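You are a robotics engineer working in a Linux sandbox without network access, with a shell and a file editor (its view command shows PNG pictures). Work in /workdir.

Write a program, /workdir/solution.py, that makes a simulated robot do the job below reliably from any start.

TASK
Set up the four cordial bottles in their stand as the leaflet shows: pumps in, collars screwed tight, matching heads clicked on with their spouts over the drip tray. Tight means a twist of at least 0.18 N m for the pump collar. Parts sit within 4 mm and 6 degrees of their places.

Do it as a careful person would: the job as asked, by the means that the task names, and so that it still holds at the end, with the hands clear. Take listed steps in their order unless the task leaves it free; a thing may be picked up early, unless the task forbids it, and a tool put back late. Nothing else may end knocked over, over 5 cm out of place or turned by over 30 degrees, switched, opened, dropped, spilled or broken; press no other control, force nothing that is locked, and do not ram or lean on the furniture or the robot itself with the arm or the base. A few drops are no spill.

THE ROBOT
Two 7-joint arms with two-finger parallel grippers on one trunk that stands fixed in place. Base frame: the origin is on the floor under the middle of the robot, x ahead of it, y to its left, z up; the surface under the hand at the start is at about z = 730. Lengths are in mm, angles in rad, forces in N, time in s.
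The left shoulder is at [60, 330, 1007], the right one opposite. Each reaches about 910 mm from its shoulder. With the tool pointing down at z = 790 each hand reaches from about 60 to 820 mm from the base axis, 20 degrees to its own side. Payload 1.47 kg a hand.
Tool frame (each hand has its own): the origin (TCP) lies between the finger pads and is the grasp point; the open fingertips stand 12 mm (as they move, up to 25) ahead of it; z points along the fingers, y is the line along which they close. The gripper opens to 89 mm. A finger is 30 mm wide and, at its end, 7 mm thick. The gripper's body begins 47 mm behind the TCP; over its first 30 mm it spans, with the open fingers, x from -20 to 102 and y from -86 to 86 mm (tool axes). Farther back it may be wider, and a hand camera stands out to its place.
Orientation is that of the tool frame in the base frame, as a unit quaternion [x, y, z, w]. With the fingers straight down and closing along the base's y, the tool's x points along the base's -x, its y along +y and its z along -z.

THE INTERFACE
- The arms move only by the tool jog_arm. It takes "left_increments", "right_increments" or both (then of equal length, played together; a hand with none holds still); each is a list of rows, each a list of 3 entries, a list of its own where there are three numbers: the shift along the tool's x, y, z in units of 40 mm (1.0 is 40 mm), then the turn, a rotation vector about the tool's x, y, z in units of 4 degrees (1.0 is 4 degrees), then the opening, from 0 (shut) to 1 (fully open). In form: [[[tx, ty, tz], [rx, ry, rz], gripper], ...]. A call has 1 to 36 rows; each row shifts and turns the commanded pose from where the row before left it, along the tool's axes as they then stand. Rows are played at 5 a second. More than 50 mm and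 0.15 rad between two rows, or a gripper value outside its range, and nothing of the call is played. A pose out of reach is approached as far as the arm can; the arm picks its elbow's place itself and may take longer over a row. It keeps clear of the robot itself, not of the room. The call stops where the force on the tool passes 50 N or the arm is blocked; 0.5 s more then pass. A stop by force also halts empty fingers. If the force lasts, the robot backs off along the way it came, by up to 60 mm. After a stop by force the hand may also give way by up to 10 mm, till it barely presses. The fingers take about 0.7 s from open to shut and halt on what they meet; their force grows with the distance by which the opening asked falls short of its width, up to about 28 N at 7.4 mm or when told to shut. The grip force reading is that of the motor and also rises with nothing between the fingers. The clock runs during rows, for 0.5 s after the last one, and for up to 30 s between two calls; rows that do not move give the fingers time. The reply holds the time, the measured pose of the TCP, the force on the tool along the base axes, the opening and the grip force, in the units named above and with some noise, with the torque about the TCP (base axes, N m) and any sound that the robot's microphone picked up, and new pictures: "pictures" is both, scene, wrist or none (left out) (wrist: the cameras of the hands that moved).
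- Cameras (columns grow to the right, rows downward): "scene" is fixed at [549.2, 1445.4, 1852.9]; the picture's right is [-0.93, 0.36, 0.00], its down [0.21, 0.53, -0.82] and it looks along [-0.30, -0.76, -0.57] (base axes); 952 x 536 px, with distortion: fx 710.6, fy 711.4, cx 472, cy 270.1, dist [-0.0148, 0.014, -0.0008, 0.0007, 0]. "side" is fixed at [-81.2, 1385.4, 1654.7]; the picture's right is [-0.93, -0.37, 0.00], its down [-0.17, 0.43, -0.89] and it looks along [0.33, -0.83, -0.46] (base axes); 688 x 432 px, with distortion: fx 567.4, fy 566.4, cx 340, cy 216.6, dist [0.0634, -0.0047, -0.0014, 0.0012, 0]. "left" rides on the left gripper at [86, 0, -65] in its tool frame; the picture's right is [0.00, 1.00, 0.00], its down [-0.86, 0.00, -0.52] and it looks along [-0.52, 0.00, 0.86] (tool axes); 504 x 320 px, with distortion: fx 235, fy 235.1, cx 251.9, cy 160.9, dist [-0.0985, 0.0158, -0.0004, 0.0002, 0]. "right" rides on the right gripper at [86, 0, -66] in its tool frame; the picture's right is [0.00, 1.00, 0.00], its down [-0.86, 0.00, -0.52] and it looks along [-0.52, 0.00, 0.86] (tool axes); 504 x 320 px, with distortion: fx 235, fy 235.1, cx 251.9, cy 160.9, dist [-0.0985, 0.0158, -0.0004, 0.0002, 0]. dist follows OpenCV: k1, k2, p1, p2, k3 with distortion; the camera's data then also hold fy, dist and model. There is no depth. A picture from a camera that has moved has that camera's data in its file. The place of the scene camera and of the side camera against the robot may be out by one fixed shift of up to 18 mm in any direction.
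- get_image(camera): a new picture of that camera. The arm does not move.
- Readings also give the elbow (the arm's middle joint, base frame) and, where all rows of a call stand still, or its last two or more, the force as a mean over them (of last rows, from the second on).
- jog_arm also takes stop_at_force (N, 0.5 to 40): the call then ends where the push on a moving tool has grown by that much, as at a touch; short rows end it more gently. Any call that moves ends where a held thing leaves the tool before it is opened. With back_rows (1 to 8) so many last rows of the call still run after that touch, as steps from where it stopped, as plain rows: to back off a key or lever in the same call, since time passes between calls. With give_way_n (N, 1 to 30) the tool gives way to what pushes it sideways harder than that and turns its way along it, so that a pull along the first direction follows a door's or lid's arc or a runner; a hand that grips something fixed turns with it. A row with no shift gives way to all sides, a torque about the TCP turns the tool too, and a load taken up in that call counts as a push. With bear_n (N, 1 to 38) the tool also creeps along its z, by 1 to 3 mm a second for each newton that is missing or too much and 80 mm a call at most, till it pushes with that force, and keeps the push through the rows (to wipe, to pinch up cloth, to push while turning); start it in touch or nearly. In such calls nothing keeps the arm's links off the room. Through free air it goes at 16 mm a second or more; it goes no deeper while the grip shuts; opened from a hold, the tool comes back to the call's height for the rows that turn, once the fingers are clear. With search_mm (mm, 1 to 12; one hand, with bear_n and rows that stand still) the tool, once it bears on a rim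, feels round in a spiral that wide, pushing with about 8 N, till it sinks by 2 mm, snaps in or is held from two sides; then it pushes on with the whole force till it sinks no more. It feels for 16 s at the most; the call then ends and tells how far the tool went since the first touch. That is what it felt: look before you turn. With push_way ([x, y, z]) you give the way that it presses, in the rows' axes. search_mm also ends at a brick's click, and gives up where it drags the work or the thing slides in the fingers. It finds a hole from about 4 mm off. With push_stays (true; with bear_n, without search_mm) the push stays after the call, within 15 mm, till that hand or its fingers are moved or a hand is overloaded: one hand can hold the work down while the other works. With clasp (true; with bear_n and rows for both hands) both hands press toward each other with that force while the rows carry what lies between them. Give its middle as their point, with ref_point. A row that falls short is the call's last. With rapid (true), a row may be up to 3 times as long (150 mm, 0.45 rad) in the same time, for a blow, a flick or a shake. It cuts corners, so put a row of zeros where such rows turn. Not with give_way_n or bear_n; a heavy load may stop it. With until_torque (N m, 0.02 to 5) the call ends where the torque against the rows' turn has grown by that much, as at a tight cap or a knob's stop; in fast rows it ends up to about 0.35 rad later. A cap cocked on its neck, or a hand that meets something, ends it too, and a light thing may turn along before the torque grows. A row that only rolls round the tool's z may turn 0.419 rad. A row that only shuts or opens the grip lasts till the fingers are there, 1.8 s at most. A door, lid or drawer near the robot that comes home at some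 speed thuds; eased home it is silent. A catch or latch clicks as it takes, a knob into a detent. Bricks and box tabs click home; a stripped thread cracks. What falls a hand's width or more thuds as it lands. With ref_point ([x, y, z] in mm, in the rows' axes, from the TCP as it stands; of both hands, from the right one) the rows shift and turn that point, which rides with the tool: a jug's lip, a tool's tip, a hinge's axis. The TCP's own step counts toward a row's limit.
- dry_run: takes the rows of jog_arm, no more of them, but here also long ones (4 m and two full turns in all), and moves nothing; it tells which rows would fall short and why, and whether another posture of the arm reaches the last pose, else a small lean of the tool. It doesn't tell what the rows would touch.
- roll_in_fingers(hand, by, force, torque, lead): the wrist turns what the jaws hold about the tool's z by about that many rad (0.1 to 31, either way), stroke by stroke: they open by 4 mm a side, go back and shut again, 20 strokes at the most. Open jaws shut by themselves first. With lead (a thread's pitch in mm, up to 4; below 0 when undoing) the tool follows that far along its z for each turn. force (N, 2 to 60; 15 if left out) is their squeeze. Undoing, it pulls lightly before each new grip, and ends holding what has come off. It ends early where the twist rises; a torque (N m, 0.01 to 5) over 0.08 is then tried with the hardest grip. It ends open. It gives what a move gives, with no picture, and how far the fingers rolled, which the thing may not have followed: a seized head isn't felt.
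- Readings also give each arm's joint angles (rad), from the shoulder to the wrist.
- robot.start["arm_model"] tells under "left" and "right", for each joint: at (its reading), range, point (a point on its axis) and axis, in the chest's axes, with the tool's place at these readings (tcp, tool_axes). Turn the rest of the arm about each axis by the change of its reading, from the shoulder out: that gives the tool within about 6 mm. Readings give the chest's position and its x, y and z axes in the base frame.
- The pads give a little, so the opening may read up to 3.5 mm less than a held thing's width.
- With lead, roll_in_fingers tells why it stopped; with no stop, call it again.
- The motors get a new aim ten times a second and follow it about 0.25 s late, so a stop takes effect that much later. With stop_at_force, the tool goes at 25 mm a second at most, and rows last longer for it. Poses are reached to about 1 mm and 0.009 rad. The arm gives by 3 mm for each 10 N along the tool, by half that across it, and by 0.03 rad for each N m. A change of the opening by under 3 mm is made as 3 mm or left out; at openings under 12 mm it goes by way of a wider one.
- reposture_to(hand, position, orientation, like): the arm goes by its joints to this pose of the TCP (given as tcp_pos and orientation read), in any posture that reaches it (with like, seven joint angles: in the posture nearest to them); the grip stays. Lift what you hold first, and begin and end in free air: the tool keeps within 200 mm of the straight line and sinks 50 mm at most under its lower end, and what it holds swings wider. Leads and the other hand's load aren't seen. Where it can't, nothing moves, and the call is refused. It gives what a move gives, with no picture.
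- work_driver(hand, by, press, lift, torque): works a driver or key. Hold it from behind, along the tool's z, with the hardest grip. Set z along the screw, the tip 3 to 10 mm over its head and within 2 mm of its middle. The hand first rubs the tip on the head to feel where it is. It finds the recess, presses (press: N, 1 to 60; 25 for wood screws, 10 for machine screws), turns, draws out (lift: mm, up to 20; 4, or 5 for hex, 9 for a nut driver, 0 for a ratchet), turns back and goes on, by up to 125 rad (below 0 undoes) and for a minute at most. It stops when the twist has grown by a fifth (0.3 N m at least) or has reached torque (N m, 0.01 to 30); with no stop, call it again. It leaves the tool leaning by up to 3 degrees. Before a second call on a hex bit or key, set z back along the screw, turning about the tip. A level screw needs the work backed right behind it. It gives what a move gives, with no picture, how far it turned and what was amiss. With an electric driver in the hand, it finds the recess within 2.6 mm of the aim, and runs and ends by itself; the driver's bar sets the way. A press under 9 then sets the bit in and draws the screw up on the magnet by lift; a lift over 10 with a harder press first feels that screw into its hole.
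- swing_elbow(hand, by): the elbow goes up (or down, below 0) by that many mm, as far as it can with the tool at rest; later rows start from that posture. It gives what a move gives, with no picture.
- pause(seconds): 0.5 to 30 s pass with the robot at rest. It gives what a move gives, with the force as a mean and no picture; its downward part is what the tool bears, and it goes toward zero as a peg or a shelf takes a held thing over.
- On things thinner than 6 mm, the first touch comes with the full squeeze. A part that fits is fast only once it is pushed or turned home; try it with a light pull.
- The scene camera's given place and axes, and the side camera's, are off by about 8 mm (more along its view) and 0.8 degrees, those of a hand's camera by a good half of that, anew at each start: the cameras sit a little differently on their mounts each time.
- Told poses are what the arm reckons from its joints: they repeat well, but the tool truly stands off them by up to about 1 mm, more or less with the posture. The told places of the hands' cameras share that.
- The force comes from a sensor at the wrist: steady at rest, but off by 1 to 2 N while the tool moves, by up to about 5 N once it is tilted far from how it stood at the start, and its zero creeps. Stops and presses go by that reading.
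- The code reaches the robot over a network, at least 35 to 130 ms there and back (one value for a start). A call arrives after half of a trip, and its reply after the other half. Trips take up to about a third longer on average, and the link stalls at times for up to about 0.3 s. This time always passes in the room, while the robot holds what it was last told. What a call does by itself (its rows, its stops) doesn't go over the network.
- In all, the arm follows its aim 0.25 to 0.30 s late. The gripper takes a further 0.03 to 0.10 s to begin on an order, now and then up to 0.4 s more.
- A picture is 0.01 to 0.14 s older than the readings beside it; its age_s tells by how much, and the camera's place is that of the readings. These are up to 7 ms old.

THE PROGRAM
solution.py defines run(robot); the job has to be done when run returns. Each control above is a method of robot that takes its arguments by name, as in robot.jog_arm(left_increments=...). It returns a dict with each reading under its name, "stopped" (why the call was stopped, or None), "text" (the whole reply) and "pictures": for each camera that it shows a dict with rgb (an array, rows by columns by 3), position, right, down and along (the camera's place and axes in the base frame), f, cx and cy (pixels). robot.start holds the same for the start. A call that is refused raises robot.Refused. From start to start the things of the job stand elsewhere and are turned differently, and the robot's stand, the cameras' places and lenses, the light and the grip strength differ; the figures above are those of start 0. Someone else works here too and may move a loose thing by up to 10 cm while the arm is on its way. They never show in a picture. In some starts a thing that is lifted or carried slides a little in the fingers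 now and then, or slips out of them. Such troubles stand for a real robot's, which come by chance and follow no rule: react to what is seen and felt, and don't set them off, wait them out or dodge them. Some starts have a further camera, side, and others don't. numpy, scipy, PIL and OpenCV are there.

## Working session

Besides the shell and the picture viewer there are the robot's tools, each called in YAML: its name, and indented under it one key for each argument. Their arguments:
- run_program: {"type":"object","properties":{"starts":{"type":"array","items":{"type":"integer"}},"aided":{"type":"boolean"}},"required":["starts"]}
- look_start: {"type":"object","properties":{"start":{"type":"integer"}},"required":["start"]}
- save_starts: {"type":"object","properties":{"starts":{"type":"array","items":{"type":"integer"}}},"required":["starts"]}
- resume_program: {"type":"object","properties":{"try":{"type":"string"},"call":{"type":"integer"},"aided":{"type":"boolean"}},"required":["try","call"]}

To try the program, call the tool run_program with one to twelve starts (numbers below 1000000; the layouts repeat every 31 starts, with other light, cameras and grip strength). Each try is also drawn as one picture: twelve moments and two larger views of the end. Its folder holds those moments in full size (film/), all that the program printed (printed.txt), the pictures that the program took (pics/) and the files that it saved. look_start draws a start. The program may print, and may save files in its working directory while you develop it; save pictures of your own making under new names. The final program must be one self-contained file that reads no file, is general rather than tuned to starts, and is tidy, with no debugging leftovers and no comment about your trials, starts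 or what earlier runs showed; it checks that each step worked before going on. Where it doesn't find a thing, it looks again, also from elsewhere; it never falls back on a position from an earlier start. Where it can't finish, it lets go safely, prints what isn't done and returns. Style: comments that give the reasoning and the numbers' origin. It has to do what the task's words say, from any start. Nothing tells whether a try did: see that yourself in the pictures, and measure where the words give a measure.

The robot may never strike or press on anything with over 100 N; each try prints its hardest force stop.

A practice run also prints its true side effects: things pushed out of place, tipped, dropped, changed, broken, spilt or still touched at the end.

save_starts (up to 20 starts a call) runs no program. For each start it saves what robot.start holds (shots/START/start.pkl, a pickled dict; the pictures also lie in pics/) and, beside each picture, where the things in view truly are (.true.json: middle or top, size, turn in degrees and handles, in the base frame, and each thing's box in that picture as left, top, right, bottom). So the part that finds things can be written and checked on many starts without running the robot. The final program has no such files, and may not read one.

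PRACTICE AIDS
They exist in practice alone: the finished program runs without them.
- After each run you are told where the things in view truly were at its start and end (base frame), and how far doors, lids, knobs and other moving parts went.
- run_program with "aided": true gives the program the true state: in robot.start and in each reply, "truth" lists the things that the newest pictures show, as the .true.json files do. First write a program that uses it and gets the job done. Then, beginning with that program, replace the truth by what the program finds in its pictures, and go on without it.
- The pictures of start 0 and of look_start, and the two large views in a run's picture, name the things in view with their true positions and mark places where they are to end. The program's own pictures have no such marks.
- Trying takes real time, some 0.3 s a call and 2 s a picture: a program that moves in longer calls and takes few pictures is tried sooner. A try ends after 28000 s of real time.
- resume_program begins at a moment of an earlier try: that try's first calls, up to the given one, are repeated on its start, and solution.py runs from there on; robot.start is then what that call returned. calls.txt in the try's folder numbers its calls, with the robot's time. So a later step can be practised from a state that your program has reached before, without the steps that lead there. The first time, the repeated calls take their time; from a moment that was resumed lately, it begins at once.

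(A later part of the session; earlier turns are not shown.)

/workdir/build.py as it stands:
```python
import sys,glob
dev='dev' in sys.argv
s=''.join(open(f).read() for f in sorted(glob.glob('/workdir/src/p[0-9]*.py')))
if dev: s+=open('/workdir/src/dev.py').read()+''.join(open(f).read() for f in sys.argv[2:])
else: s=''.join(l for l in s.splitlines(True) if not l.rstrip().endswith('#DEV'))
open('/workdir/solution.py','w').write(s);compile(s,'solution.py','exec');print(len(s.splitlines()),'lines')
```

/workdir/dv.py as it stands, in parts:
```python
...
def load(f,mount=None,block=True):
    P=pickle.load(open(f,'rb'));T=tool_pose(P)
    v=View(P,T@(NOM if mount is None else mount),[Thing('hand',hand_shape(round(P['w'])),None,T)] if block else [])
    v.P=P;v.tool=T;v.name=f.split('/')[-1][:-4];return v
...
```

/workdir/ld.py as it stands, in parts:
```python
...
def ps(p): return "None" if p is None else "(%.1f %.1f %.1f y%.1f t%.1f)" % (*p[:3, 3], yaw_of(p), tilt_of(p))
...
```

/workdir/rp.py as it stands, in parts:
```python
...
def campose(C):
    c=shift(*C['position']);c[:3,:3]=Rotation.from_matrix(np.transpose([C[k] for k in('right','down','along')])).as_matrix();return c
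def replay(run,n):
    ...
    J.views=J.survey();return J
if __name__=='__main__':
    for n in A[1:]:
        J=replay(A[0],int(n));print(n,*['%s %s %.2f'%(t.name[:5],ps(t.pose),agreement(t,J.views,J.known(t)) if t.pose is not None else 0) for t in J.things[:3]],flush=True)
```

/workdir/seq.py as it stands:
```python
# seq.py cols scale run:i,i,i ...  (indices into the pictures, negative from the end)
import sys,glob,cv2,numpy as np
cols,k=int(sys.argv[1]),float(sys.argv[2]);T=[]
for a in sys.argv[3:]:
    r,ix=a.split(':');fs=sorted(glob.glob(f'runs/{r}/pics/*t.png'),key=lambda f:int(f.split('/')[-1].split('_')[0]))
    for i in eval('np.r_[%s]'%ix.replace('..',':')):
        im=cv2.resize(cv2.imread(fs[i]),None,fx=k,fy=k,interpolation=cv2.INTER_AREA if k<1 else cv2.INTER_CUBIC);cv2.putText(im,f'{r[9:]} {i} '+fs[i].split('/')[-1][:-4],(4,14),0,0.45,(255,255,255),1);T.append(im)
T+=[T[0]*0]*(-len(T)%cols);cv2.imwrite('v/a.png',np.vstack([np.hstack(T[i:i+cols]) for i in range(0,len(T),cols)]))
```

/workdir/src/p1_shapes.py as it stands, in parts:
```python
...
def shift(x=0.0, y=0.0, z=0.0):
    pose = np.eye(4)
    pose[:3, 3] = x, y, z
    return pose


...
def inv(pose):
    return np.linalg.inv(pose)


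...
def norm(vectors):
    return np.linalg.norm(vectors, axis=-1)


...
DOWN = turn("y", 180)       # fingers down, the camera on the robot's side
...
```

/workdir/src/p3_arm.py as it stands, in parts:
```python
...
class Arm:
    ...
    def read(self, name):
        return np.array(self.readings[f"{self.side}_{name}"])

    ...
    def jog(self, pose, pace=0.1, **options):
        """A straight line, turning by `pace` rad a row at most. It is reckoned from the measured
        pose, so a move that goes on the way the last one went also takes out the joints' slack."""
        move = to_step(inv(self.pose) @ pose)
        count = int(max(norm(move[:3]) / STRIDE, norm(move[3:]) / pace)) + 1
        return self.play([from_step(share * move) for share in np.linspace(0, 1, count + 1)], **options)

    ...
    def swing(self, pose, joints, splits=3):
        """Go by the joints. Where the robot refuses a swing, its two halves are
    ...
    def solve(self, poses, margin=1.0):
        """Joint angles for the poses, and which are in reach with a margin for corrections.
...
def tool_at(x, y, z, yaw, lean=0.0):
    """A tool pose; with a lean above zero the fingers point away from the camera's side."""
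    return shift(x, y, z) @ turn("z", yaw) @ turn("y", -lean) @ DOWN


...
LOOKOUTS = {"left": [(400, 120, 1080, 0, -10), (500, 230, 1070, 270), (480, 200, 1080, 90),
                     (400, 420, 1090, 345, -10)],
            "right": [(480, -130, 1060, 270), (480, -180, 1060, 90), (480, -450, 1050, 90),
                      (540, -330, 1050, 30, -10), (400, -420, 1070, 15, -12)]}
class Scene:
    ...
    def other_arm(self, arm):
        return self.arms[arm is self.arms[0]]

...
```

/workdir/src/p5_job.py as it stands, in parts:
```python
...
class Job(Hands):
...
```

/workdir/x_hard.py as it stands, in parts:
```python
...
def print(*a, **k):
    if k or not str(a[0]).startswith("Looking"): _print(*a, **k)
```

run_program:
  starts: [295,296,297,298,299,300,301,302,303,304,305,306]

```text
start 295: the program ran to its end; ended at 1296 s after 608 calls; force stops 0; side effects: none; picture: runs/045_start295/film.png
truly, at the start (base frame, mm): bottle stand middle [430.0, 34.0, 758.0], turned -90.0 degrees; cordial bottle middle [304.0, 433.0, 807.0], turned -113.0 degrees; pump middle [550.0, -187.0, 825.0], turned -90.0 degrees; cordial bottle middle [501.0, 316.0, 807.0], turned 86.0 degrees; pump middle [550.0, -249.0, 825.0], turned -90.0 degrees; cordial bottle middle [462.0, 420.0, 807.0], turned -116.0 degrees; pump middle [550.0, -311.0, 825.0], turned -90.0 degrees; cordial bottle middle [304.0, 264.0, 807.0], turned 131.0 degrees; pump middle [550.0, -373.0, 825.0], turned -90.0 degrees; pump collar middle [601.0, -338.0, 743.0], turned -54.0 degrees; pump head middle [502.0, -328.0, 748.0], turned 3.0 degrees; pump collar middle [385.0, -166.0, 745.0], turned 117.0 degrees; pump head middle [303.0, -423.0, 748.0], turned -11.0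 degrees; pump collar middle [450.0, -314.0, 745.0], turned -90.0 degrees; pump head middle [506.0, -162.0, 748.0], turned 178.0 degrees; pump collar middle [522.0, -433.0, 743.0], turned 140.0 degrees
truly, at the end (base frame, mm): bottle stand middle [431.0, 34.0, 758.0], turned -90.0 degrees; cordial bottle middle [458.0, 139.0, 817.0], turned -2.0 degrees; pump middle [458.0, -1.0, 847.0], turned -80.0 degrees; cordial bottle middle [458.0, 69.0, 817.0], turned -2.0 degrees; pump middle [458.0, 139.0, 847.0], turned -25.0 degrees; cordial bottle middle [458.0, -1.0, 817.0], turned 178.0 degrees; pump middle [458.0, -70.0, 847.0], turned -74.0 degrees; cordial bottle middle [458.0, -71.0, 817.0], turned 89.0 degrees; pump middle [458.0, 69.0, 847.0], turned -33.0 degrees; pump collar middle [458.0, -1.0, 883.0], turned -14.0 degrees; pump head middle [435.0, 139.0, 929.0], turned -90.0 degrees; pump collar middle [458.0, 139.0, 883.0], turned 141.0 degrees; pump head middle [435.0, 69.0, 929.0], turned -90.0 degrees; pump collar middle [458.0, 69.0, 883.0], turned 84.0 degrees; pump head middle [435.0, -1.0, 929.0], turned -90.0 degrees; pump collar middle [458.0, -71.0, 883.0], turned -108.0 degrees

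start 296: the program ran to its end; ended at 2536 s after 924 calls; force stops 0; side effects: pb collar1 on the floor; picture: runs/045_start296/film.png
truly, at the start (base frame, mm): bottle stand middle [640.0, 75.0, 758.0], turned -174.0 degrees; cordial bottle middle [664.0, 421.0, 807.0], turned -43.0 degrees; pump middle [752.0, -119.0, 825.0], turned -95.0 degrees; cordial bottle middle [592.0, 503.0, 807.0], turned -11.0 degrees; pump middle [747.0, -180.0, 825.0], turned -95.0 degrees; cordial bottle middle [653.0, 315.0, 807.0], turned -35.0 degrees; pump middle [741.0, -242.0, 825.0], turned -95.0 degrees; cordial bottle middle [507.0, 330.0, 807.0], turned 13.0 degrees; pump middle [735.0, -304.0, 825.0], turned -95.0 degrees; pump collar middle [694.0, -232.0, 745.0], turned -111.0 degrees; pump head middle [550.0, -160.0, 748.0], turned -95.0 degrees; pump collar middle [682.0, -145.0, 745.0], turned 111.0 degrees; pump head middle [505.0, -302.0, 748.0], turned 96.0 degrees; pump collar middle [594.0, -217.0, 745.0], turned -93.0 degrees; pump head middle [510.0, -94.0, 748.0], turned 168.0 degrees; pump collar middle [599.0, -291.0, 745.0], turned 96.0 degrees
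truly, at the end (base frame, mm): bottle stand middle [579.0, 66.0, 758.0], turned -151.0 degrees; cordial bottle middle [684.0, 94.0, 817.0], turned -61.0 degrees; pump middle [500.0, -11.0, 847.0], turned -46.0 degrees; cordial bottle middle [623.0, 60.0, 817.0], turned 29.0 degrees; pump middle [561.0, 26.0, 847.0], turned -63.0 degrees; cordial bottle middle [561.0, 25.0, 817.0], turned 29.0 degrees; pump middle [685.0, 95.0, 847.0], turned -79.0 degrees; cordial bottle middle [501.0, -9.0, 817.0], turned 30.0 degrees; pump middle [623.0, 60.0, 847.0], turned -71.0 degrees; pump collar middle [232.0, 198.0, 9.0], turned -66.0 degrees; pump head middle [551.0, -166.0, 748.0], turned -94.0 degrees; pump collar middle [561.0, 25.0, 883.0], turned -59.0 degrees; pump head middle [508.0, -308.0, 748.0], turned 96.0 degrees; pump collar middle [684.0, 94.0, 883.0], turned -67.0 degrees; pump head middle [511.0, -100.0, 748.0], turned 168.0 degrees; pump collar middle [623.0, 60.0, 883.0], turned 135.0 degrees
Looking round again: the stand is not where it was.
Looking round again: the collar did not stay in its seat.
Looking round again: no collar is to be seen.
Looking round again: no collar is to be seen.
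Looking round again: no collar is to be seen.
Looking round again: no collar is to be seen.
Looking round again: no collar is to be seen.
Looking round again: no collar is to be seen.
Looking round again: no collar is to be seen.
Looking round again: no collar is to be seen.
Looking round again: no collar is to be seen.
Looking round again: no collar is to be seen.
Looking round again: no collar is to be seen.
Not done at the yellow bottle: the collar is not in place.
Not done at the yellow bottle: the collar is not tight.
Not done at the teal bottle: the head is not in place.
Not done at the teal bottle: the head is not clicked on.
Not done at the green bottle: the head is not in place.
Not done at the green bottle: the head is not clicked on.
Not done at the red bottle: the head is not in place.
Not done at the red bottle: the head is not clicked on.
Not done at the yellow bottle: the head is not in place.
Not done at the yellow bottle: the head is not clicked on.

start 297: the program ran to its end; ended at 1276 s after 633 calls; force stops 0; side effects: none; picture: runs/045_start297/film.png
truly, at the start (base frame, mm): bottle stand middle [516.0, 30.0, 758.0], turned -89.0 degrees; cordial bottle middle [326.0, 305.0, 805.0], turned 52.0 degrees; pump middle [585.0, -216.0, 825.0], turned -92.0 degrees; cordial bottle middle [347.0, 398.0, 807.0], turned 169.0 degrees; pump middle [582.0, -278.0, 825.0], turned -92.0 degrees; cordial bottle middle [533.0, 245.0, 807.0], turned 156.0 degrees; pump middle [580.0, -340.0, 825.0], turned -92.0 degrees; cordial bottle middle [491.0, 331.0, 807.0], turned 18.0 degrees; pump middle [578.0, -402.0, 825.0], turned -92.0 degrees; pump collar middle [485.0, -203.0, 745.0], turned -92.0 degrees; pump head middle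 [344.0, -96.0, 742.0], turned -176.0 degrees; pump collar middle [492.0, -267.0, 745.0], turned -35.0 degrees; pump head middle [319.0, -406.0, 748.0], turned -102.0 degrees; pump collar middle [480.0, -339.0, 745.0], turned -92.0 degrees; pump head middle [388.0, -203.0, 748.0], turned -92.0 degrees; pump collar middle [472.0, -400.0, 745.0], turned -69.0 degrees
truly, at the end (base frame, mm): bottle stand middle [516.0, 30.0, 758.0], turned -89.0 degrees; cordial bottle middle [541.0, 136.0, 817.0], turned 90.0 degrees; pump middle [545.0, -4.0, 847.0], turned -84.0 degrees; cordial bottle middle [542.0, 66.0, 817.0], turned 89.0 degrees; pump middle [541.0, 136.0, 847.0], turned -52.0 degrees; cordial bottle middle [544.0, -4.0, 817.0], turned 90.0 degrees; pump middle [545.0, -74.0, 847.0], turned -65.0 degrees; cordial bottle middle [546.0, -74.0, 817.0], turned 0.0 degrees; pump middle [543.0, 65.0, 847.0], turned -44.0 degrees; pump collar middle [541.0, 136.0, 883.0], turned -68.0 degrees; pump head middle [518.0, 135.0, 929.0], turned -89.0 degrees; pump collar middle [546.0, -74.0, 883.0], turned -142.0 degrees; pump head middle [520.0, 65.0, 929.0], turned -89.0 degrees; pump collar middle [544.0, -4.0, 883.0], turned -7.0 degrees; pump head middle [522.0, -5.0, 929.0], turned -89.0 degrees; pump collar middle [542.0, 66.0, 883.0], turned 30.0 degrees

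start 298: the program ran to its end; ended at 1529 s after 734 calls; force stops 0; side effects: none; picture: runs/045_start298/film.png
truly, at the start (base frame, mm): bottle stand middle [469.0, 78.0, 758.0], turned -89.0 degrees; cordial bottle middle [403.0, 504.0, 807.0], turned 85.0 degrees; pump middle [600.0, -137.0, 825.0], turned -90.0 degrees; cordial bottle middle [396.0, 406.0, 807.0], turned -14.0 degrees; pump middle [600.0, -199.0, 825.0], turned -90.0 degrees; cordial bottle middle [359.0, 317.0, 807.0], turned 1.0 degrees; pump middle [600.0, -261.0, 825.0], turned -90.0 degrees; cordial bottle middle [505.0, 397.0, 807.0], turned 88.0 degrees; pump middle [600.0, -323.0, 825.0], turned -90.0 degrees; pump collar middle [536.0, -142.0, 745.0], turned -23.0 degrees; pump head middle [366.0, -219.0, 748.0], turned 83.0 degrees; pump collar middle [460.0, -141.0, 745.0], turned 132.0 degrees; pump head middle [329.0, -341.0, 742.0], turned 178.0 degrees; pump collar middle [517.0, -261.0, 745.0], turned 109.0 degrees; pump head middle [380.0, -121.0, 748.0], turned 123.0 degrees; pump collar middle [549.0, -322.0, 745.0], turned 178.0 degrees
truly, at the end (base frame, mm): bottle stand middle [469.0, 78.0, 758.0], turned -89.0 degrees; cordial bottle middle [495.0, 183.0, 817.0], turned -1.0 degrees; pump middle [498.0, -26.0, 847.0], turned -69.0 degrees; cordial bottle middle [496.0, 113.0, 817.0], turned -91.0 degrees; pump middle [496.0, 113.0, 847.0], turned -52.0 degrees; cordial bottle middle [497.0, 43.0, 817.0], turned -91.0 degrees; pump middle [495.0, 183.0, 847.0], turned -42.0 degrees; cordial bottle middle [497.0, -26.0, 817.0], turned 90.0 degrees; pump middle [496.0, 42.0, 847.0], turned -73.0 degrees; pump collar middle [497.0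, 43.0, 883.0], turned 91.0 degrees; pump head middle [472.0, 183.0, 929.0], turned -90.0 degrees; pump collar middle [495.0, 183.0, 883.0], turned 157.0 degrees; pump head middle [473.0, 113.0, 929.0], turned -89.0 degrees; pump collar middle [496.0, 113.0, 883.0], turned 103.0 degrees; pump head middle [473.0, 42.0, 929.0], turned -89.0 degrees; pump collar middle [497.0, -26.0, 883.0], turned -177.0 degrees
Looking round again: the collar is not where it was.
Looking round again: the green head has slipped out of the fingers.

start 299: the program ran to its end; ended at 1248 s after 618 calls; force stops 0; side effects: none; picture: runs/045_start299/film.png
truly, at the start (base frame, mm): bottle stand middle [502.0, 26.0, 758.0], turned -92.0 degrees; cordial bottle middle [510.0, 343.0, 807.0], turned -168.0 degrees; pump middle [595.0, -211.0, 825.0], turned -88.0 degrees; cordial bottle middle [385.0, 432.0, 807.0], turned -156.0 degrees; pump middle [597.0, -273.0, 825.0], turned -88.0 degrees; cordial bottle middle [513.0, 238.0, 807.0], turned 135.0 degrees; pump middle [599.0, -335.0, 825.0], turned -88.0 degrees; cordial bottle middle [395.0, 312.0, 807.0], turned 76.0 degrees; pump middle [601.0, -397.0, 825.0], turned -88.0 degrees; pump collar middle [499.0, -334.0, 745.0], turned 140.0 degrees; pump head middle [357.0, -120.0, 742.0], turned -115.0 degrees; pump collar middle [497.0, -273.0, 745.0], turned -88.0 degrees; pump head middle [403.0, -409.0, 748.0], turned -88.0 degrees; pump collar middle [348.0, -349.0, 745.0], turned -40.0 degrees; pump head middle [414.0, -222.0, 748.0], turned 120.0 degrees; pump collar middle [521.0, -395.0, 745.0], turned 12.0 degrees
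truly, at the end (base frame, mm): bottle stand middle [502.0, 26.0, 758.0], turned -92.0 degrees; cordial bottle middle [534.0, 130.0, 817.0], turned 86.0 degrees; pump middle [534.0, 129.0, 847.0], turned -57.0 degrees; cordial bottle middle [531.0, 60.0, 817.0], turned 85.0 degrees; pump middle [528.0, -10.0, 847.0], turned -67.0 degrees; cordial bottle middle [528.0, -10.0, 817.0], turned 86.0 degrees; pump middle [525.0, -80.0, 847.0], turned -53.0 degrees; cordial bottle middle [525.0, -80.0, 817.0], turned 87.0 degrees; pump middle [530.0, 60.0, 847.0], turned -40.0 degrees; pump collar middle [531.0, 60.0, 883.0], turned 114.0 degrees; pump head middle [511.0, 130.0, 929.0], turned -93.0 degrees; pump collar middle [534.0, 130.0, 883.0], turned -113.0 degrees; pump head middle [508.0, 61.0, 929.0], turned -92.0 degrees; pump collar middle [525.0, -80.0, 883.0], turned -33.0 degrees; pump head middle [505.0, -9.0, 929.0], turned -92.0 degrees; pump collar middle [528.0, -10.0, 883.0], turned -114.0 degrees

start 300: the program ran to its end; ended at 1394 s after 664 calls; force stops 0; side effects: none; picture: runs/045_start300/film.png
truly, at the start (base frame, mm): bottle stand middle [641.0, 38.0, 758.0], turned -93.0 degrees; cordial bottle middle [494.0, 126.0, 756.0], turned -106.0 degrees; pump middle [750.0, -187.0, 825.0], turned -90.0 degrees; cordial bottle middle [538.0, 398.0, 807.0], turned 165.0 degrees; pump middle [750.0, -249.0, 825.0], turned -90.0 degrees; cordial bottle middle [583.0, 270.0, 807.0], turned -178.0 degrees; pump middle [750.0, -311.0, 825.0], turned -90.0 degrees; cordial bottle middle [639.0, 359.0, 807.0], turned -151.0 degrees; pump middle [750.0, -373.0, 825.0], turned -90.0 degrees; pump collar middle [653.0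, -158.0, 745.0], turned 22.0 degrees; pump head middle [489.0, -225.0, 748.0], turned -99.0 degrees; pump collar middle [674.0, -298.0, 745.0], turned -153.0 degrees; pump head middle [534.0, -394.0, 748.0], turned 44.0 degrees; pump collar middle [477.0, -164.0, 743.0], turned 138.0 degrees; pump head middle [668.0, -230.0, 748.0], turned 65.0 degrees; pump collar middle [629.0, -402.0, 745.0], turned 106.0 degrees
truly, at the end (base frame, mm): bottle stand middle [632.0, 52.0, 758.0], turned -94.0 degrees; cordial bottle middle [666.0, 155.0, 817.0], turned 85.0 degrees; pump middle [666.0, 155.0, 847.0], turned -60.0 degrees; cordial bottle middle [662.0, 85.0, 817.0], turned 85.0 degrees; pump middle [662.0, 85.0, 847.0], turned -79.0 degrees; cordial bottle middle [658.0, 15.0, 817.0], turned 85.0 degrees; pump middle [653.0, -54.0, 847.0], turned -75.0 degrees; cordial bottle middle [653.0, -55.0, 817.0], turned 174.0 degrees; pump middle [658.0, 15.0, 847.0], turned -54.0 degrees; pump collar middle [658.0, 15.0, 883.0], turned 12.0 degrees; pump head middle [643.0, 156.0, 929.0], turned -94.0 degrees; pump collar middle [653.0, -55.0, 883.0], turned 17.0 degrees; pump head middle [640.0, 86.0, 929.0], turned -93.0 degrees; pump collar middle [666.0, 155.0, 883.0], turned -81.0 degrees; pump head middle [635.0, 17.0, 929.0], turned -94.0 degrees; pump collar middle [662.0, 85.0, 883.0], turned 142.0 degrees

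start 301: the program ran to its end; ended at 1437 s after 705 calls; force stops 0; side effects: none; picture: runs/045_start301/film.png
truly, at the start (base frame, mm): bottle stand middle [567.0, 121.0, 758.0], turned -170.0 degrees; cordial bottle middle [638.0, 406.0, 807.0], turned -117.0 degrees; pump middle [700.0, -137.0, 825.0], turned -90.0 degrees; cordial bottle middle [459.0, 471.0, 807.0], turned 29.0 degrees; pump middle [700.0, -199.0, 825.0], turned -90.0 degrees; cordial bottle middle [554.0, 289.0, 807.0], turned -70.0 degrees; pump middle [700.0, -261.0, 825.0], turned -90.0 degrees; cordial bottle middle [464.0, 343.0, 807.0], turned -107.0 degrees; pump middle [700.0, -323.0, 825.0], turned -90.0 degrees; pump collar middle [652.0, -131.0, 745.0], turned 167.0 degrees; pump head middle [502.0, -197.0, 748.0], turned -90.0 degrees; pump collar middle [585.0, -191.0, 745.0], turned 103.0 degrees; pump head middle [559.0, -396.0, 742.0], turned -60.0 degrees; pump collar middle [600.0, -264.0, 745.0], turned -90.0 degrees; pump head middle [548.0, -120.0, 748.0], turned -152.0 degrees; pump collar middle [433.0, -324.0, 744.0], turned -3.0 degrees
truly, at the end (base frame, mm): bottle stand middle [567.0, 121.0, 758.0], turned -170.0 degrees; cordial bottle middle [675.0, 113.0, 817.0], turned -82.0 degrees; pump middle [469.0, 75.0, 847.0], turned -44.0 degrees; cordial bottle middle [606.0, 100.0, 817.0], turned 9.0 degrees; pump middle [675.0, 113.0, 847.0], turned -72.0 degrees; cordial bottle middle [537.0, 88.0, 817.0], turned -81.0 degrees; pump middle [606.0, 100.0, 847.0], turned -56.0 degrees; cordial bottle middle [469.0, 75.0, 817.0], turned -81.0 degrees; pump middle [537.0, 89.0, 847.0], turned -48.0 degrees; pump collar middle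 [469.0, 75.0, 883.0], turned 170.0 degrees; pump head middle [671.0, 135.0, 929.0], turned -169.0 degrees; pump collar middle [675.0, 113.0, 883.0], turned 165.0 degrees; pump head middle [602.0, 122.0, 929.0], turned -170.0 degrees; pump collar middle [606.0, 100.0, 883.0], turned -89.0 degrees; pump head middle [533.0, 111.0, 929.0], turned -169.0 degrees; pump collar middle [537.0, 88.0, 883.0], turned -180.0 degrees
Looking round again: the collar is not where it was.

start 302: the program ran to its end; ended at 1298 s after 608 calls; force stops 0; side effects: none; picture: runs/045_start302/film.png
truly, at the start (base frame, mm): bottle stand middle [561.0, 130.0, 758.0], turned -86.0 degrees; cordial bottle middle [597.0, 541.0, 807.0], turned -53.0 degrees; pump middle [650.0, -87.0, 825.0], turned -90.0 degrees; cordial bottle middle [416.0, 543.0, 807.0], turned -75.0 degrees; pump middle [650.0, -149.0, 825.0], turned -90.0 degrees; cordial bottle middle [573.0, 424.0, 807.0], turned -5.0 degrees; pump middle [650.0, -211.0, 825.0], turned -90.0 degrees; cordial bottle middle [519.0, 331.0, 807.0], turned 32.0 degrees; pump middle [650.0, -273.0, 825.0], turned -90.0 degrees; pump collar middle [562.0, -56.0, 745.0], turned -173.0 degrees; pump head middle [447.0, -110.0, 748.0], turned -82.0 degrees; pump collar middle [587.0, -144.0, 745.0], turned 41.0 degrees; pump head middle [465.0, -304.0, 748.0], turned 51.0 degrees; pump collar middle [550.0, -214.0, 745.0], turned -90.0 degrees; pump head middle [407.0, -26.0, 742.0], turned -100.0 degrees; pump collar middle [557.0, -272.0, 745.0], turned 110.0 degrees
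truly, at the end (base frame, mm): bottle stand middle [561.0, 130.0, 758.0], turned -86.0 degrees; cordial bottle middle [580.0, 237.0, 817.0], turned -177.0 degrees; pump middle [580.0, 236.0, 847.0], turned -55.0 degrees; cordial bottle middle [585.0, 167.0, 817.0], turned -178.0 degrees; pump middle [597.0, 27.0, 847.0], turned -69.0 degrees; cordial bottle middle [590.0, 98.0, 817.0], turned -86.0 degrees; pump middle [585.0, 167.0, 847.0], turned -67.0 degrees; cordial bottle middle [596.0, 28.0, 817.0], turned 2.0 degrees; pump middle [591.0, 97.0, 847.0], turned -53.0 degrees; pump collar middle [580.0, 237.0, 883.0], turned 82.0 degrees; pump head middle [558.0, 235.0, 929.0], turned -86.0 degrees; pump collar middle [596.0, 28.0, 883.0], turned -172.0 degrees; pump head middle [563.0, 165.0, 929.0], turned -86.0 degrees; pump collar middle [585.0, 167.0, 883.0], turned -48.0 degrees; pump head middle [568.0, 96.0, 929.0], turned -86.0 degrees; pump collar middle [590.0, 98.0, 883.0], turned 96.0 degrees

start 303: the program ran to its end; ended at 1249 s after 610 calls; force stops 0; side effects: none; picture: runs/045_start303/film.png
truly, at the start (base frame, mm): bottle stand middle [438.0, 53.0, 758.0], turned -175.0 degrees; cordial bottle middle [367.0, 400.0, 807.0], turned -92.0 degrees; pump middle [550.0, -187.0, 825.0], turned -90.0 degrees; cordial bottle middle [416.0, 287.0, 807.0], turned -40.0 degrees; pump middle [550.0, -249.0, 825.0], turned -90.0 degrees; cordial bottle middle [500.0, 288.0, 807.0], turned -87.0 degrees; pump middle [550.0, -311.0, 825.0], turned -90.0 degrees; cordial bottle middle [305.0, 214.0, 807.0], turned 39.0 degrees; pump middle [550.0, -373.0, 825.0], turned -90.0 degrees; pump collar middle [438.0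, -278.0, 745.0], turned 7.0 degrees; pump head middle [366.0, -248.0, 748.0], turned 149.0 degrees; pump collar middle [362.0, -136.0, 744.0], turned 154.0 degrees; pump head middle [296.0, -414.0, 748.0], turned -82.0 degrees; pump collar middle [500.0, -310.0, 745.0], turned -177.0 degrees; pump head middle [286.0, -150.0, 742.0], turned -11.0 degrees; pump collar middle [423.0, -424.0, 744.0], turned -27.0 degrees
truly, at the end (base frame, mm): bottle stand middle [438.0, 53.0, 758.0], turned -175.0 degrees; cordial bottle middle [545.0, 34.0, 817.0], turned -87.0 degrees; pump middle [405.0, 23.0, 847.0], turned -56.0 degrees; cordial bottle middle [475.0, 28.0, 817.0], turned 3.0 degrees; pump middle [545.0, 35.0, 847.0], turned -56.0 degrees; cordial bottle middle [405.0, 22.0, 817.0], turned -86.0 degrees; pump middle [335.0, 17.0, 847.0], turned -71.0 degrees; cordial bottle middle [335.0, 16.0, 817.0], turned 4.0 degrees; pump middle [475.0, 28.0, 847.0], turned -32.0 degrees; pump collar middle [545.0, 34.0, 883.0], turned -9.0 degrees; pump head middle [543.0, 58.0, 929.0], turned -175.0 degrees; pump collar middle [475.0, 28.0, 883.0], turned 105.0 degrees; pump head middle [473.0, 51.0, 929.0], turned -175.0 degrees; pump collar middle [335.0, 16.0, 883.0], turned 153.0 degrees; pump head middle [403.0, 46.0, 929.0], turned -175.0 degrees; pump collar middle [405.0, 22.0, 883.0], turned 91.0 degrees

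start 304: the program ran to its end; ended at 1286 s after 626 calls; force stops 0; side effects: none; picture: runs/045_start304/film.png
truly, at the start (base frame, mm): bottle stand middle [589.0, 83.0, 758.0], turned -95.0 degrees; cordial bottle middle [592.0, 409.0, 807.0], turned 145.0 degrees; pump middle [650.0, -137.0, 825.0], turned -90.0 degrees; cordial bottle middle [447.0, 354.0, 807.0], turned -70.0 degrees; pump middle [650.0, -199.0, 825.0], turned -90.0 degrees; cordial bottle middle [587.0, 317.0, 807.0], turned -111.0 degrees; pump middle [650.0, -261.0, 825.0], turned -90.0 degrees; cordial bottle middle [402.0, 268.0, 807.0], turned 114.0 degrees; pump middle [650.0, -323.0, 825.0], turned -90.0 degrees; pump collar middle [380.0, -161.0, 743.0], turned 73.0 degrees; pump head middle [466.0, -196.0, 748.0], turned 170.0 degrees; pump collar middle [461.0, -70.0, 739.0], turned -28.0 degrees; pump head middle [427.0, -361.0, 742.0], turned 147.0 degrees; pump collar middle [604.0, -140.0, 745.0], turned -178.0 degrees; pump head middle [408.0, -240.0, 748.0], turned 168.0 degrees; pump collar middle [587.0, -375.0, 744.0], turned -1.0 degrees
truly, at the end (base frame, mm): bottle stand middle [589.0, 83.0, 758.0], turned -96.0 degrees; cordial bottle middle [627.0, 185.0, 817.0], turned 83.0 degrees; pump middle [613.0, 46.0, 847.0], turned -69.0 degrees; cordial bottle middle [620.0, 116.0, 817.0], turned 173.0 degrees; pump middle [626.0, 185.0, 847.0], turned -54.0 degrees; cordial bottle middle [613.0, 46.0, 817.0], turned 173.0 degrees; pump middle [620.0, 116.0, 847.0], turned -15.0 degrees; cordial bottle middle [606.0, -23.0, 817.0], turned 83.0 degrees; pump middle [607.0, -24.0, 847.0], turned -74.0 degrees; pump collar middle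 [627.0, 185.0, 883.0], turned -148.0 degrees; pump head middle [604.0, 187.0, 929.0], turned -95.0 degrees; pump collar middle [620.0, 116.0, 883.0], turned -12.0 degrees; pump head middle [598.0, 118.0, 929.0], turned -95.0 degrees; pump collar middle [606.0, -23.0, 883.0], turned -176.0 degrees; pump head middle [590.0, 49.0, 929.0], turned -96.0 degrees; pump collar middle [613.0, 46.0, 883.0], turned 122.0 degrees

start 305: the program ran to its end; ended at 1368 s after 645 calls; force stops 0; side effects: none; picture: runs/045_start305/film.png
truly, at the start (base frame, mm): bottle stand middle [441.0, 125.0, 758.0], turned -91.0 degrees; cordial bottle middle [441.0, 544.0, 807.0], turned 108.0 degrees; pump middle [550.0, -87.0, 825.0], turned -90.0 degrees; cordial bottle middle [319.0, 526.0, 807.0], turned 49.0 degrees; pump middle [550.0, -149.0, 825.0], turned -90.0 degrees; cordial bottle middle [458.0, 403.0, 807.0], turned 61.0 degrees; pump middle [550.0, -211.0, 825.0], turned -90.0 degrees; cordial bottle middle [303.0, 339.0, 807.0], turned 17.0 degrees; pump middle [550.0, -273.0, 825.0], turned -90.0 degrees; pump collar middle [283.0, -98.0, 744.0], turned -103.0 degrees; pump head middle [352.0, -147.0, 748.0], turned -90.0 degrees; pump collar middle [439.0, -68.0, 745.0], turned 160.0 degrees; pump head middle [275.0, -291.0, 742.0], turned -169.0 degrees; pump collar middle [476.0, -214.0, 745.0], turned 97.0 degrees; pump head middle [289.0, 14.0, 742.0], turned 107.0 degrees; pump collar middle [484.0, -303.0, 745.0], turned -25.0 degrees
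truly, at the end (base frame, mm): bottle stand middle [442.0, 124.0, 758.0], turned -91.0 degrees; cordial bottle middle [471.0, 229.0, 817.0], turned -3.0 degrees; pump middle [470.0, 229.0, 847.0], turned -54.0 degrees; cordial bottle middle [470.0, 159.0, 817.0], turned -92.0 degrees; pump middle [467.0, 19.0, 847.0], turned -77.0 degrees; cordial bottle middle [469.0, 89.0, 817.0], turned -3.0 degrees; pump middle [469.0, 88.0, 847.0], turned -59.0 degrees; cordial bottle middle [467.0, 19.0, 817.0], turned -92.0 degrees; pump middle [470.0, 159.0, 847.0], turned -53.0 degrees; pump collar middle [470.0, 159.0, 883.0], turned 40.0 degrees; pump head middle [448.0, 229.0, 929.0], turned -91.0 degrees; pump collar middle [471.0, 229.0, 883.0], turned -164.0 degrees; pump head middle [447.0, 159.0, 929.0], turned -91.0 degrees; pump collar middle [469.0, 89.0, 883.0], turned -167.0 degrees; pump head middle [446.0, 89.0, 929.0], turned -91.0 degrees; pump collar middle [467.0, 19.0, 883.0], turned 133.0 degrees

start 306: the program ran to its end; ended at 1385 s after 667 calls; force stops 0; side effects: none; picture: runs/045_start306/film.png
truly, at the start (base frame, mm): bottle stand middle [479.0, 34.0, 758.0], turned -90.0 degrees; cordial bottle middle [478.0, 391.0, 807.0], turned -91.0 degrees; pump middle [550.0, -187.0, 825.0], turned -90.0 degrees; cordial bottle middle [396.0, 350.0, 807.0], turned -50.0 degrees; pump middle [550.0, -249.0, 825.0], turned -90.0 degrees; cordial bottle middle [488.0, 255.0, 807.0], turned 141.0 degrees; pump middle [550.0, -311.0, 825.0], turned -90.0 degrees; cordial bottle middle [312.0, 257.0, 807.0], turned -133.0 degrees; pump middle [550.0, -373.0, 825.0], turned -90.0 degrees; pump collar middle [470.0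, -154.0, 745.0], turned -138.0 degrees; pump head middle [287.0, -106.0, 742.0], turned 161.0 degrees; pump collar middle [486.0, -233.0, 745.0], turned 55.0 degrees; pump head middle [323.0, -419.0, 748.0], turned 47.0 degrees; pump collar middle [475.0, -336.0, 745.0], turned -112.0 degrees; pump head middle [315.0, -190.0, 748.0], turned 54.0 degrees; pump collar middle [518.0, -432.0, 743.0], turned -24.0 degrees
truly, at the end (base frame, mm): bottle stand middle [479.0, 34.0, 758.0], turned -90.0 degrees; cordial bottle middle [506.0, 139.0, 817.0], turned 178.0 degrees; pump middle [508.0, -1.0, 847.0], turned -87.0 degrees; cordial bottle middle [507.0, 70.0, 817.0], turned 179.0 degrees; pump middle [506.0, 139.0, 847.0], turned -40.0 degrees; cordial bottle middle [507.0, -1.0, 817.0], turned 88.0 degrees; pump middle [508.0, -71.0, 847.0], turned -69.0 degrees; cordial bottle middle [507.0, -71.0, 817.0], turned 179.0 degrees; pump middle [507.0, 69.0, 847.0], turned -25.0 degrees; pump collar middle [506.0, 139.0, 883.0], turned 140.0 degrees; pump head middle [483.0, 139.0, 929.0], turned -89.0 degrees; pump collar middle [507.0, 70.0, 883.0], turned 169.0 degrees; pump head middle [484.0, 69.0, 929.0], turned -89.0 degrees; pump collar middle [507.0, -1.0, 883.0], turned 44.0 degrees; pump head middle [485.0, -1.0, 929.0], turned -90.0 degrees; pump collar middle [507.0, -71.0, 883.0], turned -88.0 degrees
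Looking round again: the red head is not where it was.
```

```bash
cd /workdir && python3 - <<'E'
import glob,json,numpy as np
fs=sorted(glob.glob('runs/045_start296/pics/*t.png'),key=lambda f:int(f.split('/')[-1].split('_')[0]))
for i,f in list(enumerate(fs))[70:122]:
    J=json.load(open(f[:-3]+'json'));print(i,f.split('/')[-1][:-4].replace('_left','L').replace('_right','R'),*np.round(J['position']).astype(int),end=' | ')
E
```

```text
70 316L 639 -262 919 | 71 319L 639 -262 882 | 72 323L 639 -261 919 | 73 332L 718 108 1050 | 74 336L 767 92 1059 | 75 342L 768 93 1038 | 76 345L 789 85 1013 | 77 347L 789 84 1001 | 78 359L 714 27 1010 | 79 367R 663 -290 919 | 80 369R 663 -291 881 | 81 373R 662 -292 919 | 82 378R 662 92 1082 | 83 382R 695 123 1060 | 84 388R 695 124 1037 | 85 394L 728 52 1013 | 86 396L 727 54 1000 | 87 408L 646 -4 1011 | 88 416R 610 -72 874 | 89 418R 608 -72 837 | 90 422R 608 -72 874 | 91 427R 654 1 1025 | 92 431R 670 -5 1015 | 93 436R 670 -6 992 | 94 439R 648 108 1013 | 95 442R 648 109 1001 | 96 454R 663 18 1009 | 97 461L 700 -232 942 | 98 463L 700 -232 904 | 99 468L 699 -233 941 | 100 475L 543 -21 1042 | 101 483L 528 20 1083 | 102 485L 514 2 1083 | 103 492L 326 121 1161 | 104 497L 500 318 1137 | 105 500L 479 114 1146 | 106 504L 328 440 1171 | 107 507R 480 -42 1126 | 108 510R 480 -266 1126 | 109 513R 479 -536 1117 | 110 516R 476 -366 1131 | 111 519R 331 -438 1153 | 112 525L 544 -20 1042 | 113 533L 524 16 1082 | 114 544L 543 -21 1042 | 115 552L 526 18 1083 | 116 554L 528 25 1078 | 117 556L 539 40 1075 | 118 562L 525 20 1052 | 119 569L 325 122 1161 | 120 572L 499 318 1137 | 121 575L 479 115 1147 | 
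```

```bash
cd /workdir && python3 seq.py 3 0.95 045_start296:99,100,101,102,112,113,114,115,116,117,118,119
```

```text
(no output)
```

View /workdir/v/a.png

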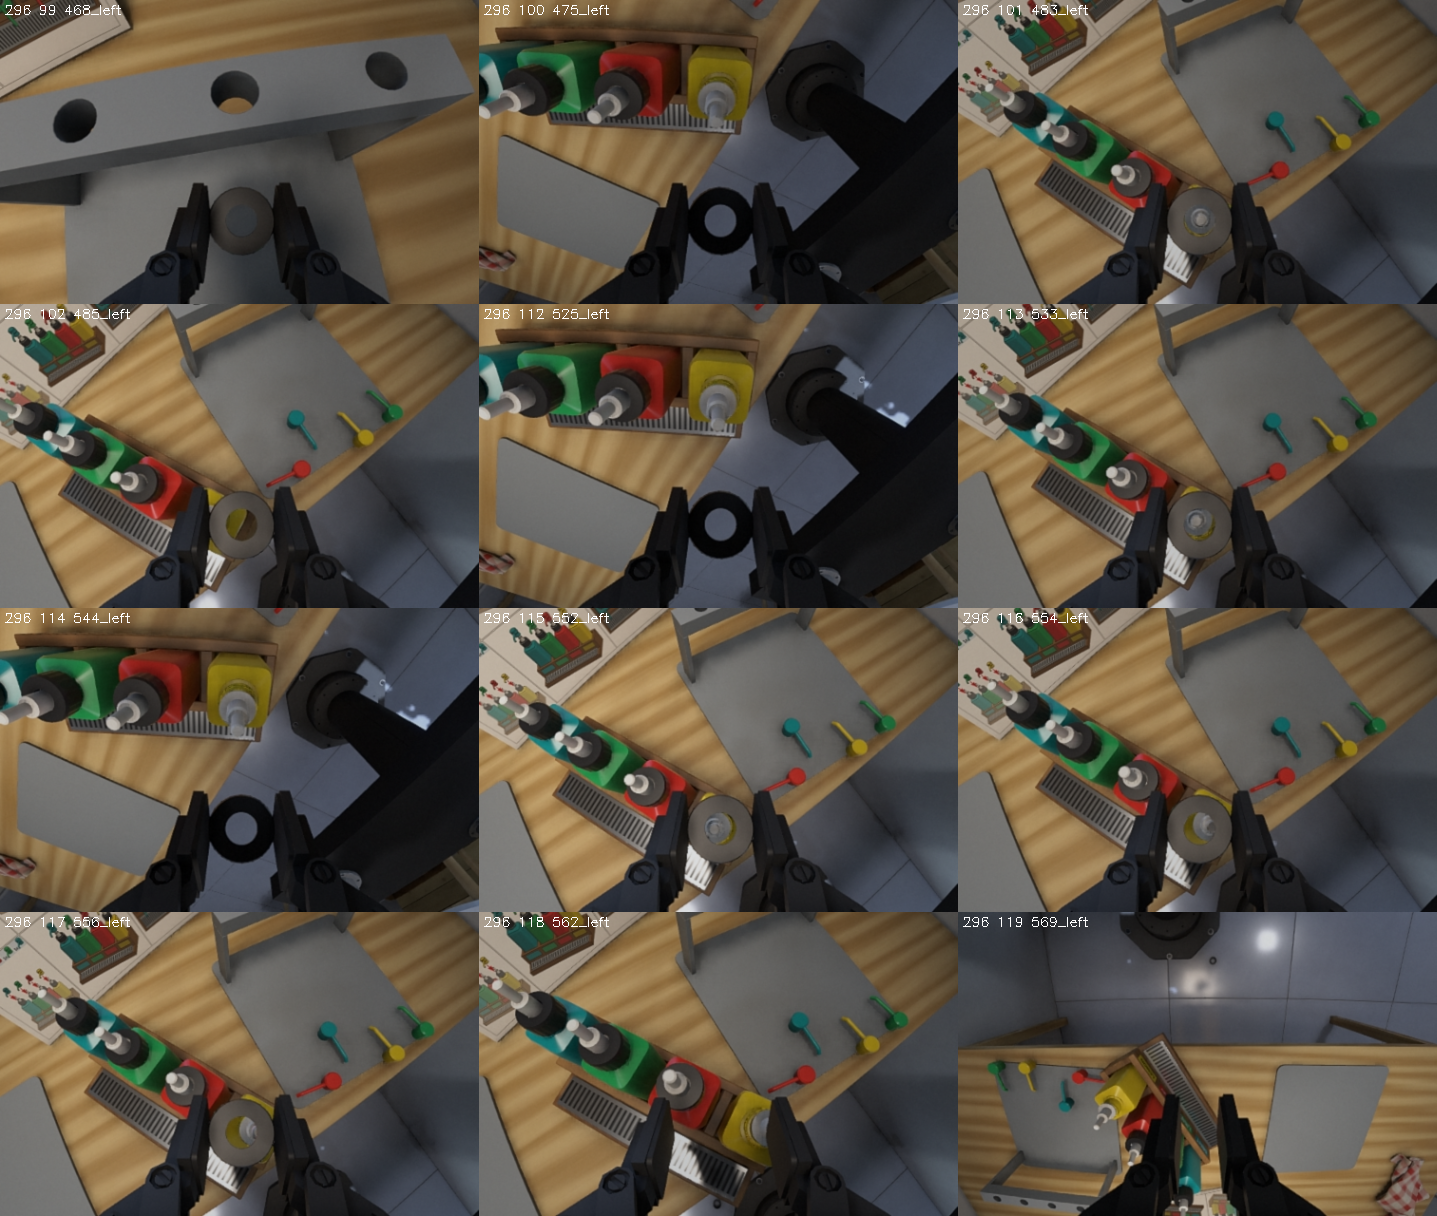

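save_starts:
  starts: [296]

```text
shots/296: start.pkl, pics/000_scene.true.json, pics/000_right.true.json, pics/000_left.true.json, pics/000_side.true.json
```

```bash
cd /workdir && cat > t54.py <<'E'
exec(open('rp.py').read().split("if __name__=='__main__':\n    for")[0])
J=replay('045',296);print([ps(t.pose) for t in J.things[:3]])
fs=sorted(glob.glob('runs/045_start296/pics/*t.png'),key=lambda f:int(f.split('/')[-1].split('_')[0]))
for i in [*range(11,17),*range(97,103),*range(112,119)]:
    f=fs[i];a=J.arms['right' in f];p=campose(json.load(open(f[:-3]+'json')))@inv(a.told);j,ok=a.solve([p])
    print(i,f.split('/')[-1][:-4],ps(p@DOWN),'y',p[:3,1].round(2),'z',p[:3,2].round(2),j[0].round(2),ok)
print(J.arms[0].limits.round(2).tolist())
pickle.dump([(a.mount,a.gain,a.told) for a in J.arms]+[[t.pose for t in J.things]],open('v/r296.pkl','wb'))
E
python3 t54.py; sed -n 408,505p runs/045_start296/calls.txt | awk '{printf "%s:%s%s ", $1,$2,substr($4,1,2)}'
```

```text
['(639.2 76.6 730.0 y-173.7 t0.0)', '(744.5 -210.3 736.0 y84.7 t0.0)', '(880.3 41.3 730.0 y-75.0 t0.0)']
11 043_left (642.4 49.7 858.5 y96.6 t0.2) y [-0.99 -0.11 -0.  ] z [ 0. -0. -1.] [ 0.45  0.71  0.    1.35 -0.    1.08 -1.01] [ True]
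12 045_left (642.9 49.5 822.1 y96.6 t0.2) y [-0.99 -0.11 -0.  ] z [ 0. -0. -1.] [ 0.45  0.75  0.    1.38 -0.    1.01 -1.01] [ True]
13 057_left (399.6 119.9 1080.0 y-0.0 t10.1) y [0.   1.   0.01] z [-0.18  0.01 -0.98] [ 0.5  -0.14  0.    1.84  0.08  1.59 -2.64] [ True]
14 061_left (498.4 230.3 1069.9 y-89.8 t0.1) y [1. 0. 0.] z [ 0.  0. -1.] [ 0.22 -0.1   0.    1.86 -0.    1.38  1.8 ] [ True]
15 065_left (480.0 201.3 1079.9 y90.2 t0.3) y [-1.   -0.   -0.01] z [ 0.01 -0.   -1.  ] [ 0.3  -0.14  0.    1.87 -0.    1.4  -1.27] [ True]
16 069_left (399.9 420.0 1090.2 y-14.9 t10.0) y [0.26 0.97 0.  ] z [-0.17  0.05 -0.98] [-0.2  -0.29  0.    1.97 -0.08  1.62  2.68] [ True]
97 461_left (687.0 -227.7 832.7 y165.3 t45.1) y [-0.26 -0.97  0.  ] z [ 0.68 -0.18 -0.71] [ 0.77  1.18  0.    0.86 -0.79  0.51  1.1 ] [ True]
98 463_left (686.9 -227.8 795.0 y165.2 t45.1) y [-0.26 -0.97  0.  ] z [ 0.68 -0.18 -0.71] [ 0.77  1.27  0.    0.81 -0.83  0.49  1.14] [ True]
99 468_left (685.9 -228.0 832.0 y164.7 t45.2) y [-0.26 -0.97 -0.01] z [ 0.69 -0.18 -0.7 ] [ 0.78  1.18  0.    0.86 -0.8   0.52  1.1 ] [ True]
100 475_left (500.6 54.6 975.3 y119.8 t0.1) y [-0.87 -0.5   0.  ] z [ 0. -0. -1.] [ 0.56  0.16  0.    1.82  0.    1.16 -0.49] [ True]
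101 483_left (517.1 28.6 973.7 y146.3 t45.3) y [-0.56 -0.83  0.  ] z [ 0.59 -0.4  -0.7 ] [ 0.6  -0.05  0.    2.48  0.12 -0.08 -0.11] [ True]
102 485_left (504.3 12.3 974.4 y143.0 t45.3) y [-0.58 -0.81 -0.02] z [ 0.58 -0.4  -0.7 ] [ 0.58 -0.06  0.    2.48 -0.25 -0.08  0.2 ] [ True]
112 525_left (501.0 55.6 975.0 y120.2 t0.1) y [-0.86 -0.5  -0.  ] z [ 0. -0. -1.] [ 0.56  0.16  0.    1.82  0.    1.16 -0.49] [ True]
113 533_left (513.0 24.3 973.7 y145.7 t44.9) y [-0.57 -0.82  0.  ] z [ 0.58 -0.4  -0.71] [ 0.62 -0.06  0.    2.48  0.14 -0.07 -0.13] [ True]
114 544_left (500.2 55.2 975.4 y120.0 t0.1) y [-0.87 -0.5   0.  ] z [-0. -0. -1.] [ 0.56  0.16  0.    1.82  0.    1.16 -0.49] [ True]
115 552_left (516.0 27.1 974.4 y145.1 t45.3) y [-0.57 -0.82 -0.  ] z [ 0.59 -0.4  -0.7 ] [ 0.62 -0.05  0.    2.48  0.22 -0.08 -0.21] [ True]
116 554_left (516.5 32.9 968.9 y146.9 t45.1) y [-0.55 -0.83  0.01] z [ 0.59 -0.4  -0.71] [ 0.64 -0.05  0.    2.48  0.38 -0.09 -0.33] [ True]
117 556_left (526.8 48.5 966.3 y148.3 t44.5) y [-0.53 -0.85  0.01] z [ 0.59 -0.38 -0.71] [ 0.61 -0.04  0.    2.48  0.37 -0.08 -0.33] [ True]
118 562_left (513.0 25.9 943.3 y147.2 t45.6) y [-0.56 -0.83  0.02] z [ 0.58 -0.41 -0.7 ] [ 0.46  0.03  0.    2.48 -0.63 -0.19  0.53] [ True]
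[[-3.05, 3.05], [-2.02, 2.06], [-3.05, 3.05], [-0.05, 3.16], [-3.05, 3.05], [-1.66, 3.11], [-3.05, 3.05]]
408:964.7jo 409:967.0re 410:969.7re 411:971.9re 412:972.8jo 413:976.1jo 414:977.0jo 415:979.3jo 416:980.6jo 417:982.2jo 418:983.1jo 419:989.0jo 420:990.4re 421:992.9jo 422:993.8re 423:996.1jo 424:997.0re 425:997.8jo 426:1001.0jo 427:1001.9re 428:1003.5jo 429:1004.4re 430:1005.9jo 431:1006.7re 432:1007.8jo 433:1008.7jo 434:1011.4jo 435:1012.3jo 436:1017.3jo 437:1018.3re 438:1021.4jo 439:1022.6re 440:1025.7jo 441:1026.7re 442:1027.6jo 443:1035.8jo 444:1037.3jo 445:1038.2re 446:1039.1jo 447:1045.4jo 448:1046.3re 449:1047.2jo 450:1055.3jo 451:1056.4jo 452:1057.4re 453:1058.2jo 454:1063.5re 455:1064.9jo 456:1065.8jo 457:1070.1re 458:1071.4jo 459:1072.3jo 460:1073.9re 461:1075.4jo 462:1076.2jo 463:1078.7re 464:1079.6jo 465:1080.5jo 466:1082.6re 467:1084.3jo 468:1085.2jo 469:1102.8jo 470:1104.1re 471:1106.0jo 472:1106.9re 473:1107.8jo 474:1110.9jo 475:1111.9re 476:1113.3jo 477:1114.3re 478:1115.7jo 479:1116.6re 480:1117.7jo 481:1118.6jo 482:1121.5jo 483:1123.3jo 484:1124.4jo 485:1125.9jo 486:1128.1jo 487:1129.0re 488:1130.5jo 489:1131.4re 490:1132.5jo 491:1133.4re 492:1134.3jo 493:1137.5jo 494:1138.4re 495:1139.9jo 496:1140.8re 497:1142.2jo 498:1143.2re 499:1145.1jo 500:1146.8jo 501:1149.5jo 502:1150.3jo 503:1154.2jo 504:1155.0jo 505:1160.5jo 
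```

```bash
cd /workdir && cat > x_sing.py <<'E'
def run(robot):
    J = Job(robot); _S["job"] = J
    for arm, (x, y, yaw) in ((J.arms[0], (517, 28, 146)), (J.arms[0], (640, 150, 165)), (J.arms[1], (560, -100, 205))):
        J.other_arm(arm).swing(t := tool_at(*LOOKOUTS[J.other_arm(arm).side][-1]), J.other_arm(arm).solve([t])[0][0])
        leans = np.arange(0, 90, 0.5); T = np.array([tool_at(x, y, 1010, yaw, l) for l in leans]); Q, ok = arm.solve(T)
        for want in (0.6, 0.45, 0.35, 0.25, 0.15, 0.05, -0.05, -0.15, -0.25, -0.35, -0.5):
            i = np.argmin(abs(Q[:, 5] - want) + 9 * ~ok); t = T[i]
            try:
                arm.swing(t, Q[i]); out = []
                for h, kw in ((-11, 1), (None, 0), (-11, 1), (-21, 1), (-75, 1), (None, 0), (-35, 0)):
                    aim = arm.pose if h is None else shift(0.7, -0.7, h) @ t
                    arm.jog(aim, **({"stop_at_force": 6} if kw else {})); j = arm.read("joint angles")
                    out.append("%.1f(%.2f %.2f)" % (norm((arm.pose - aim)[:3, 3]), j[2], j[5]))
                print(arm.side[0], "lean", leans[i], "j5 %.2f j6 %.2f:" % (Q[i, 4], Q[i, 5]), *out)
            except Mishap as m: print(want, m)
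E
python3 build.py dev x_sing.py
```

```text
2082 lines
```

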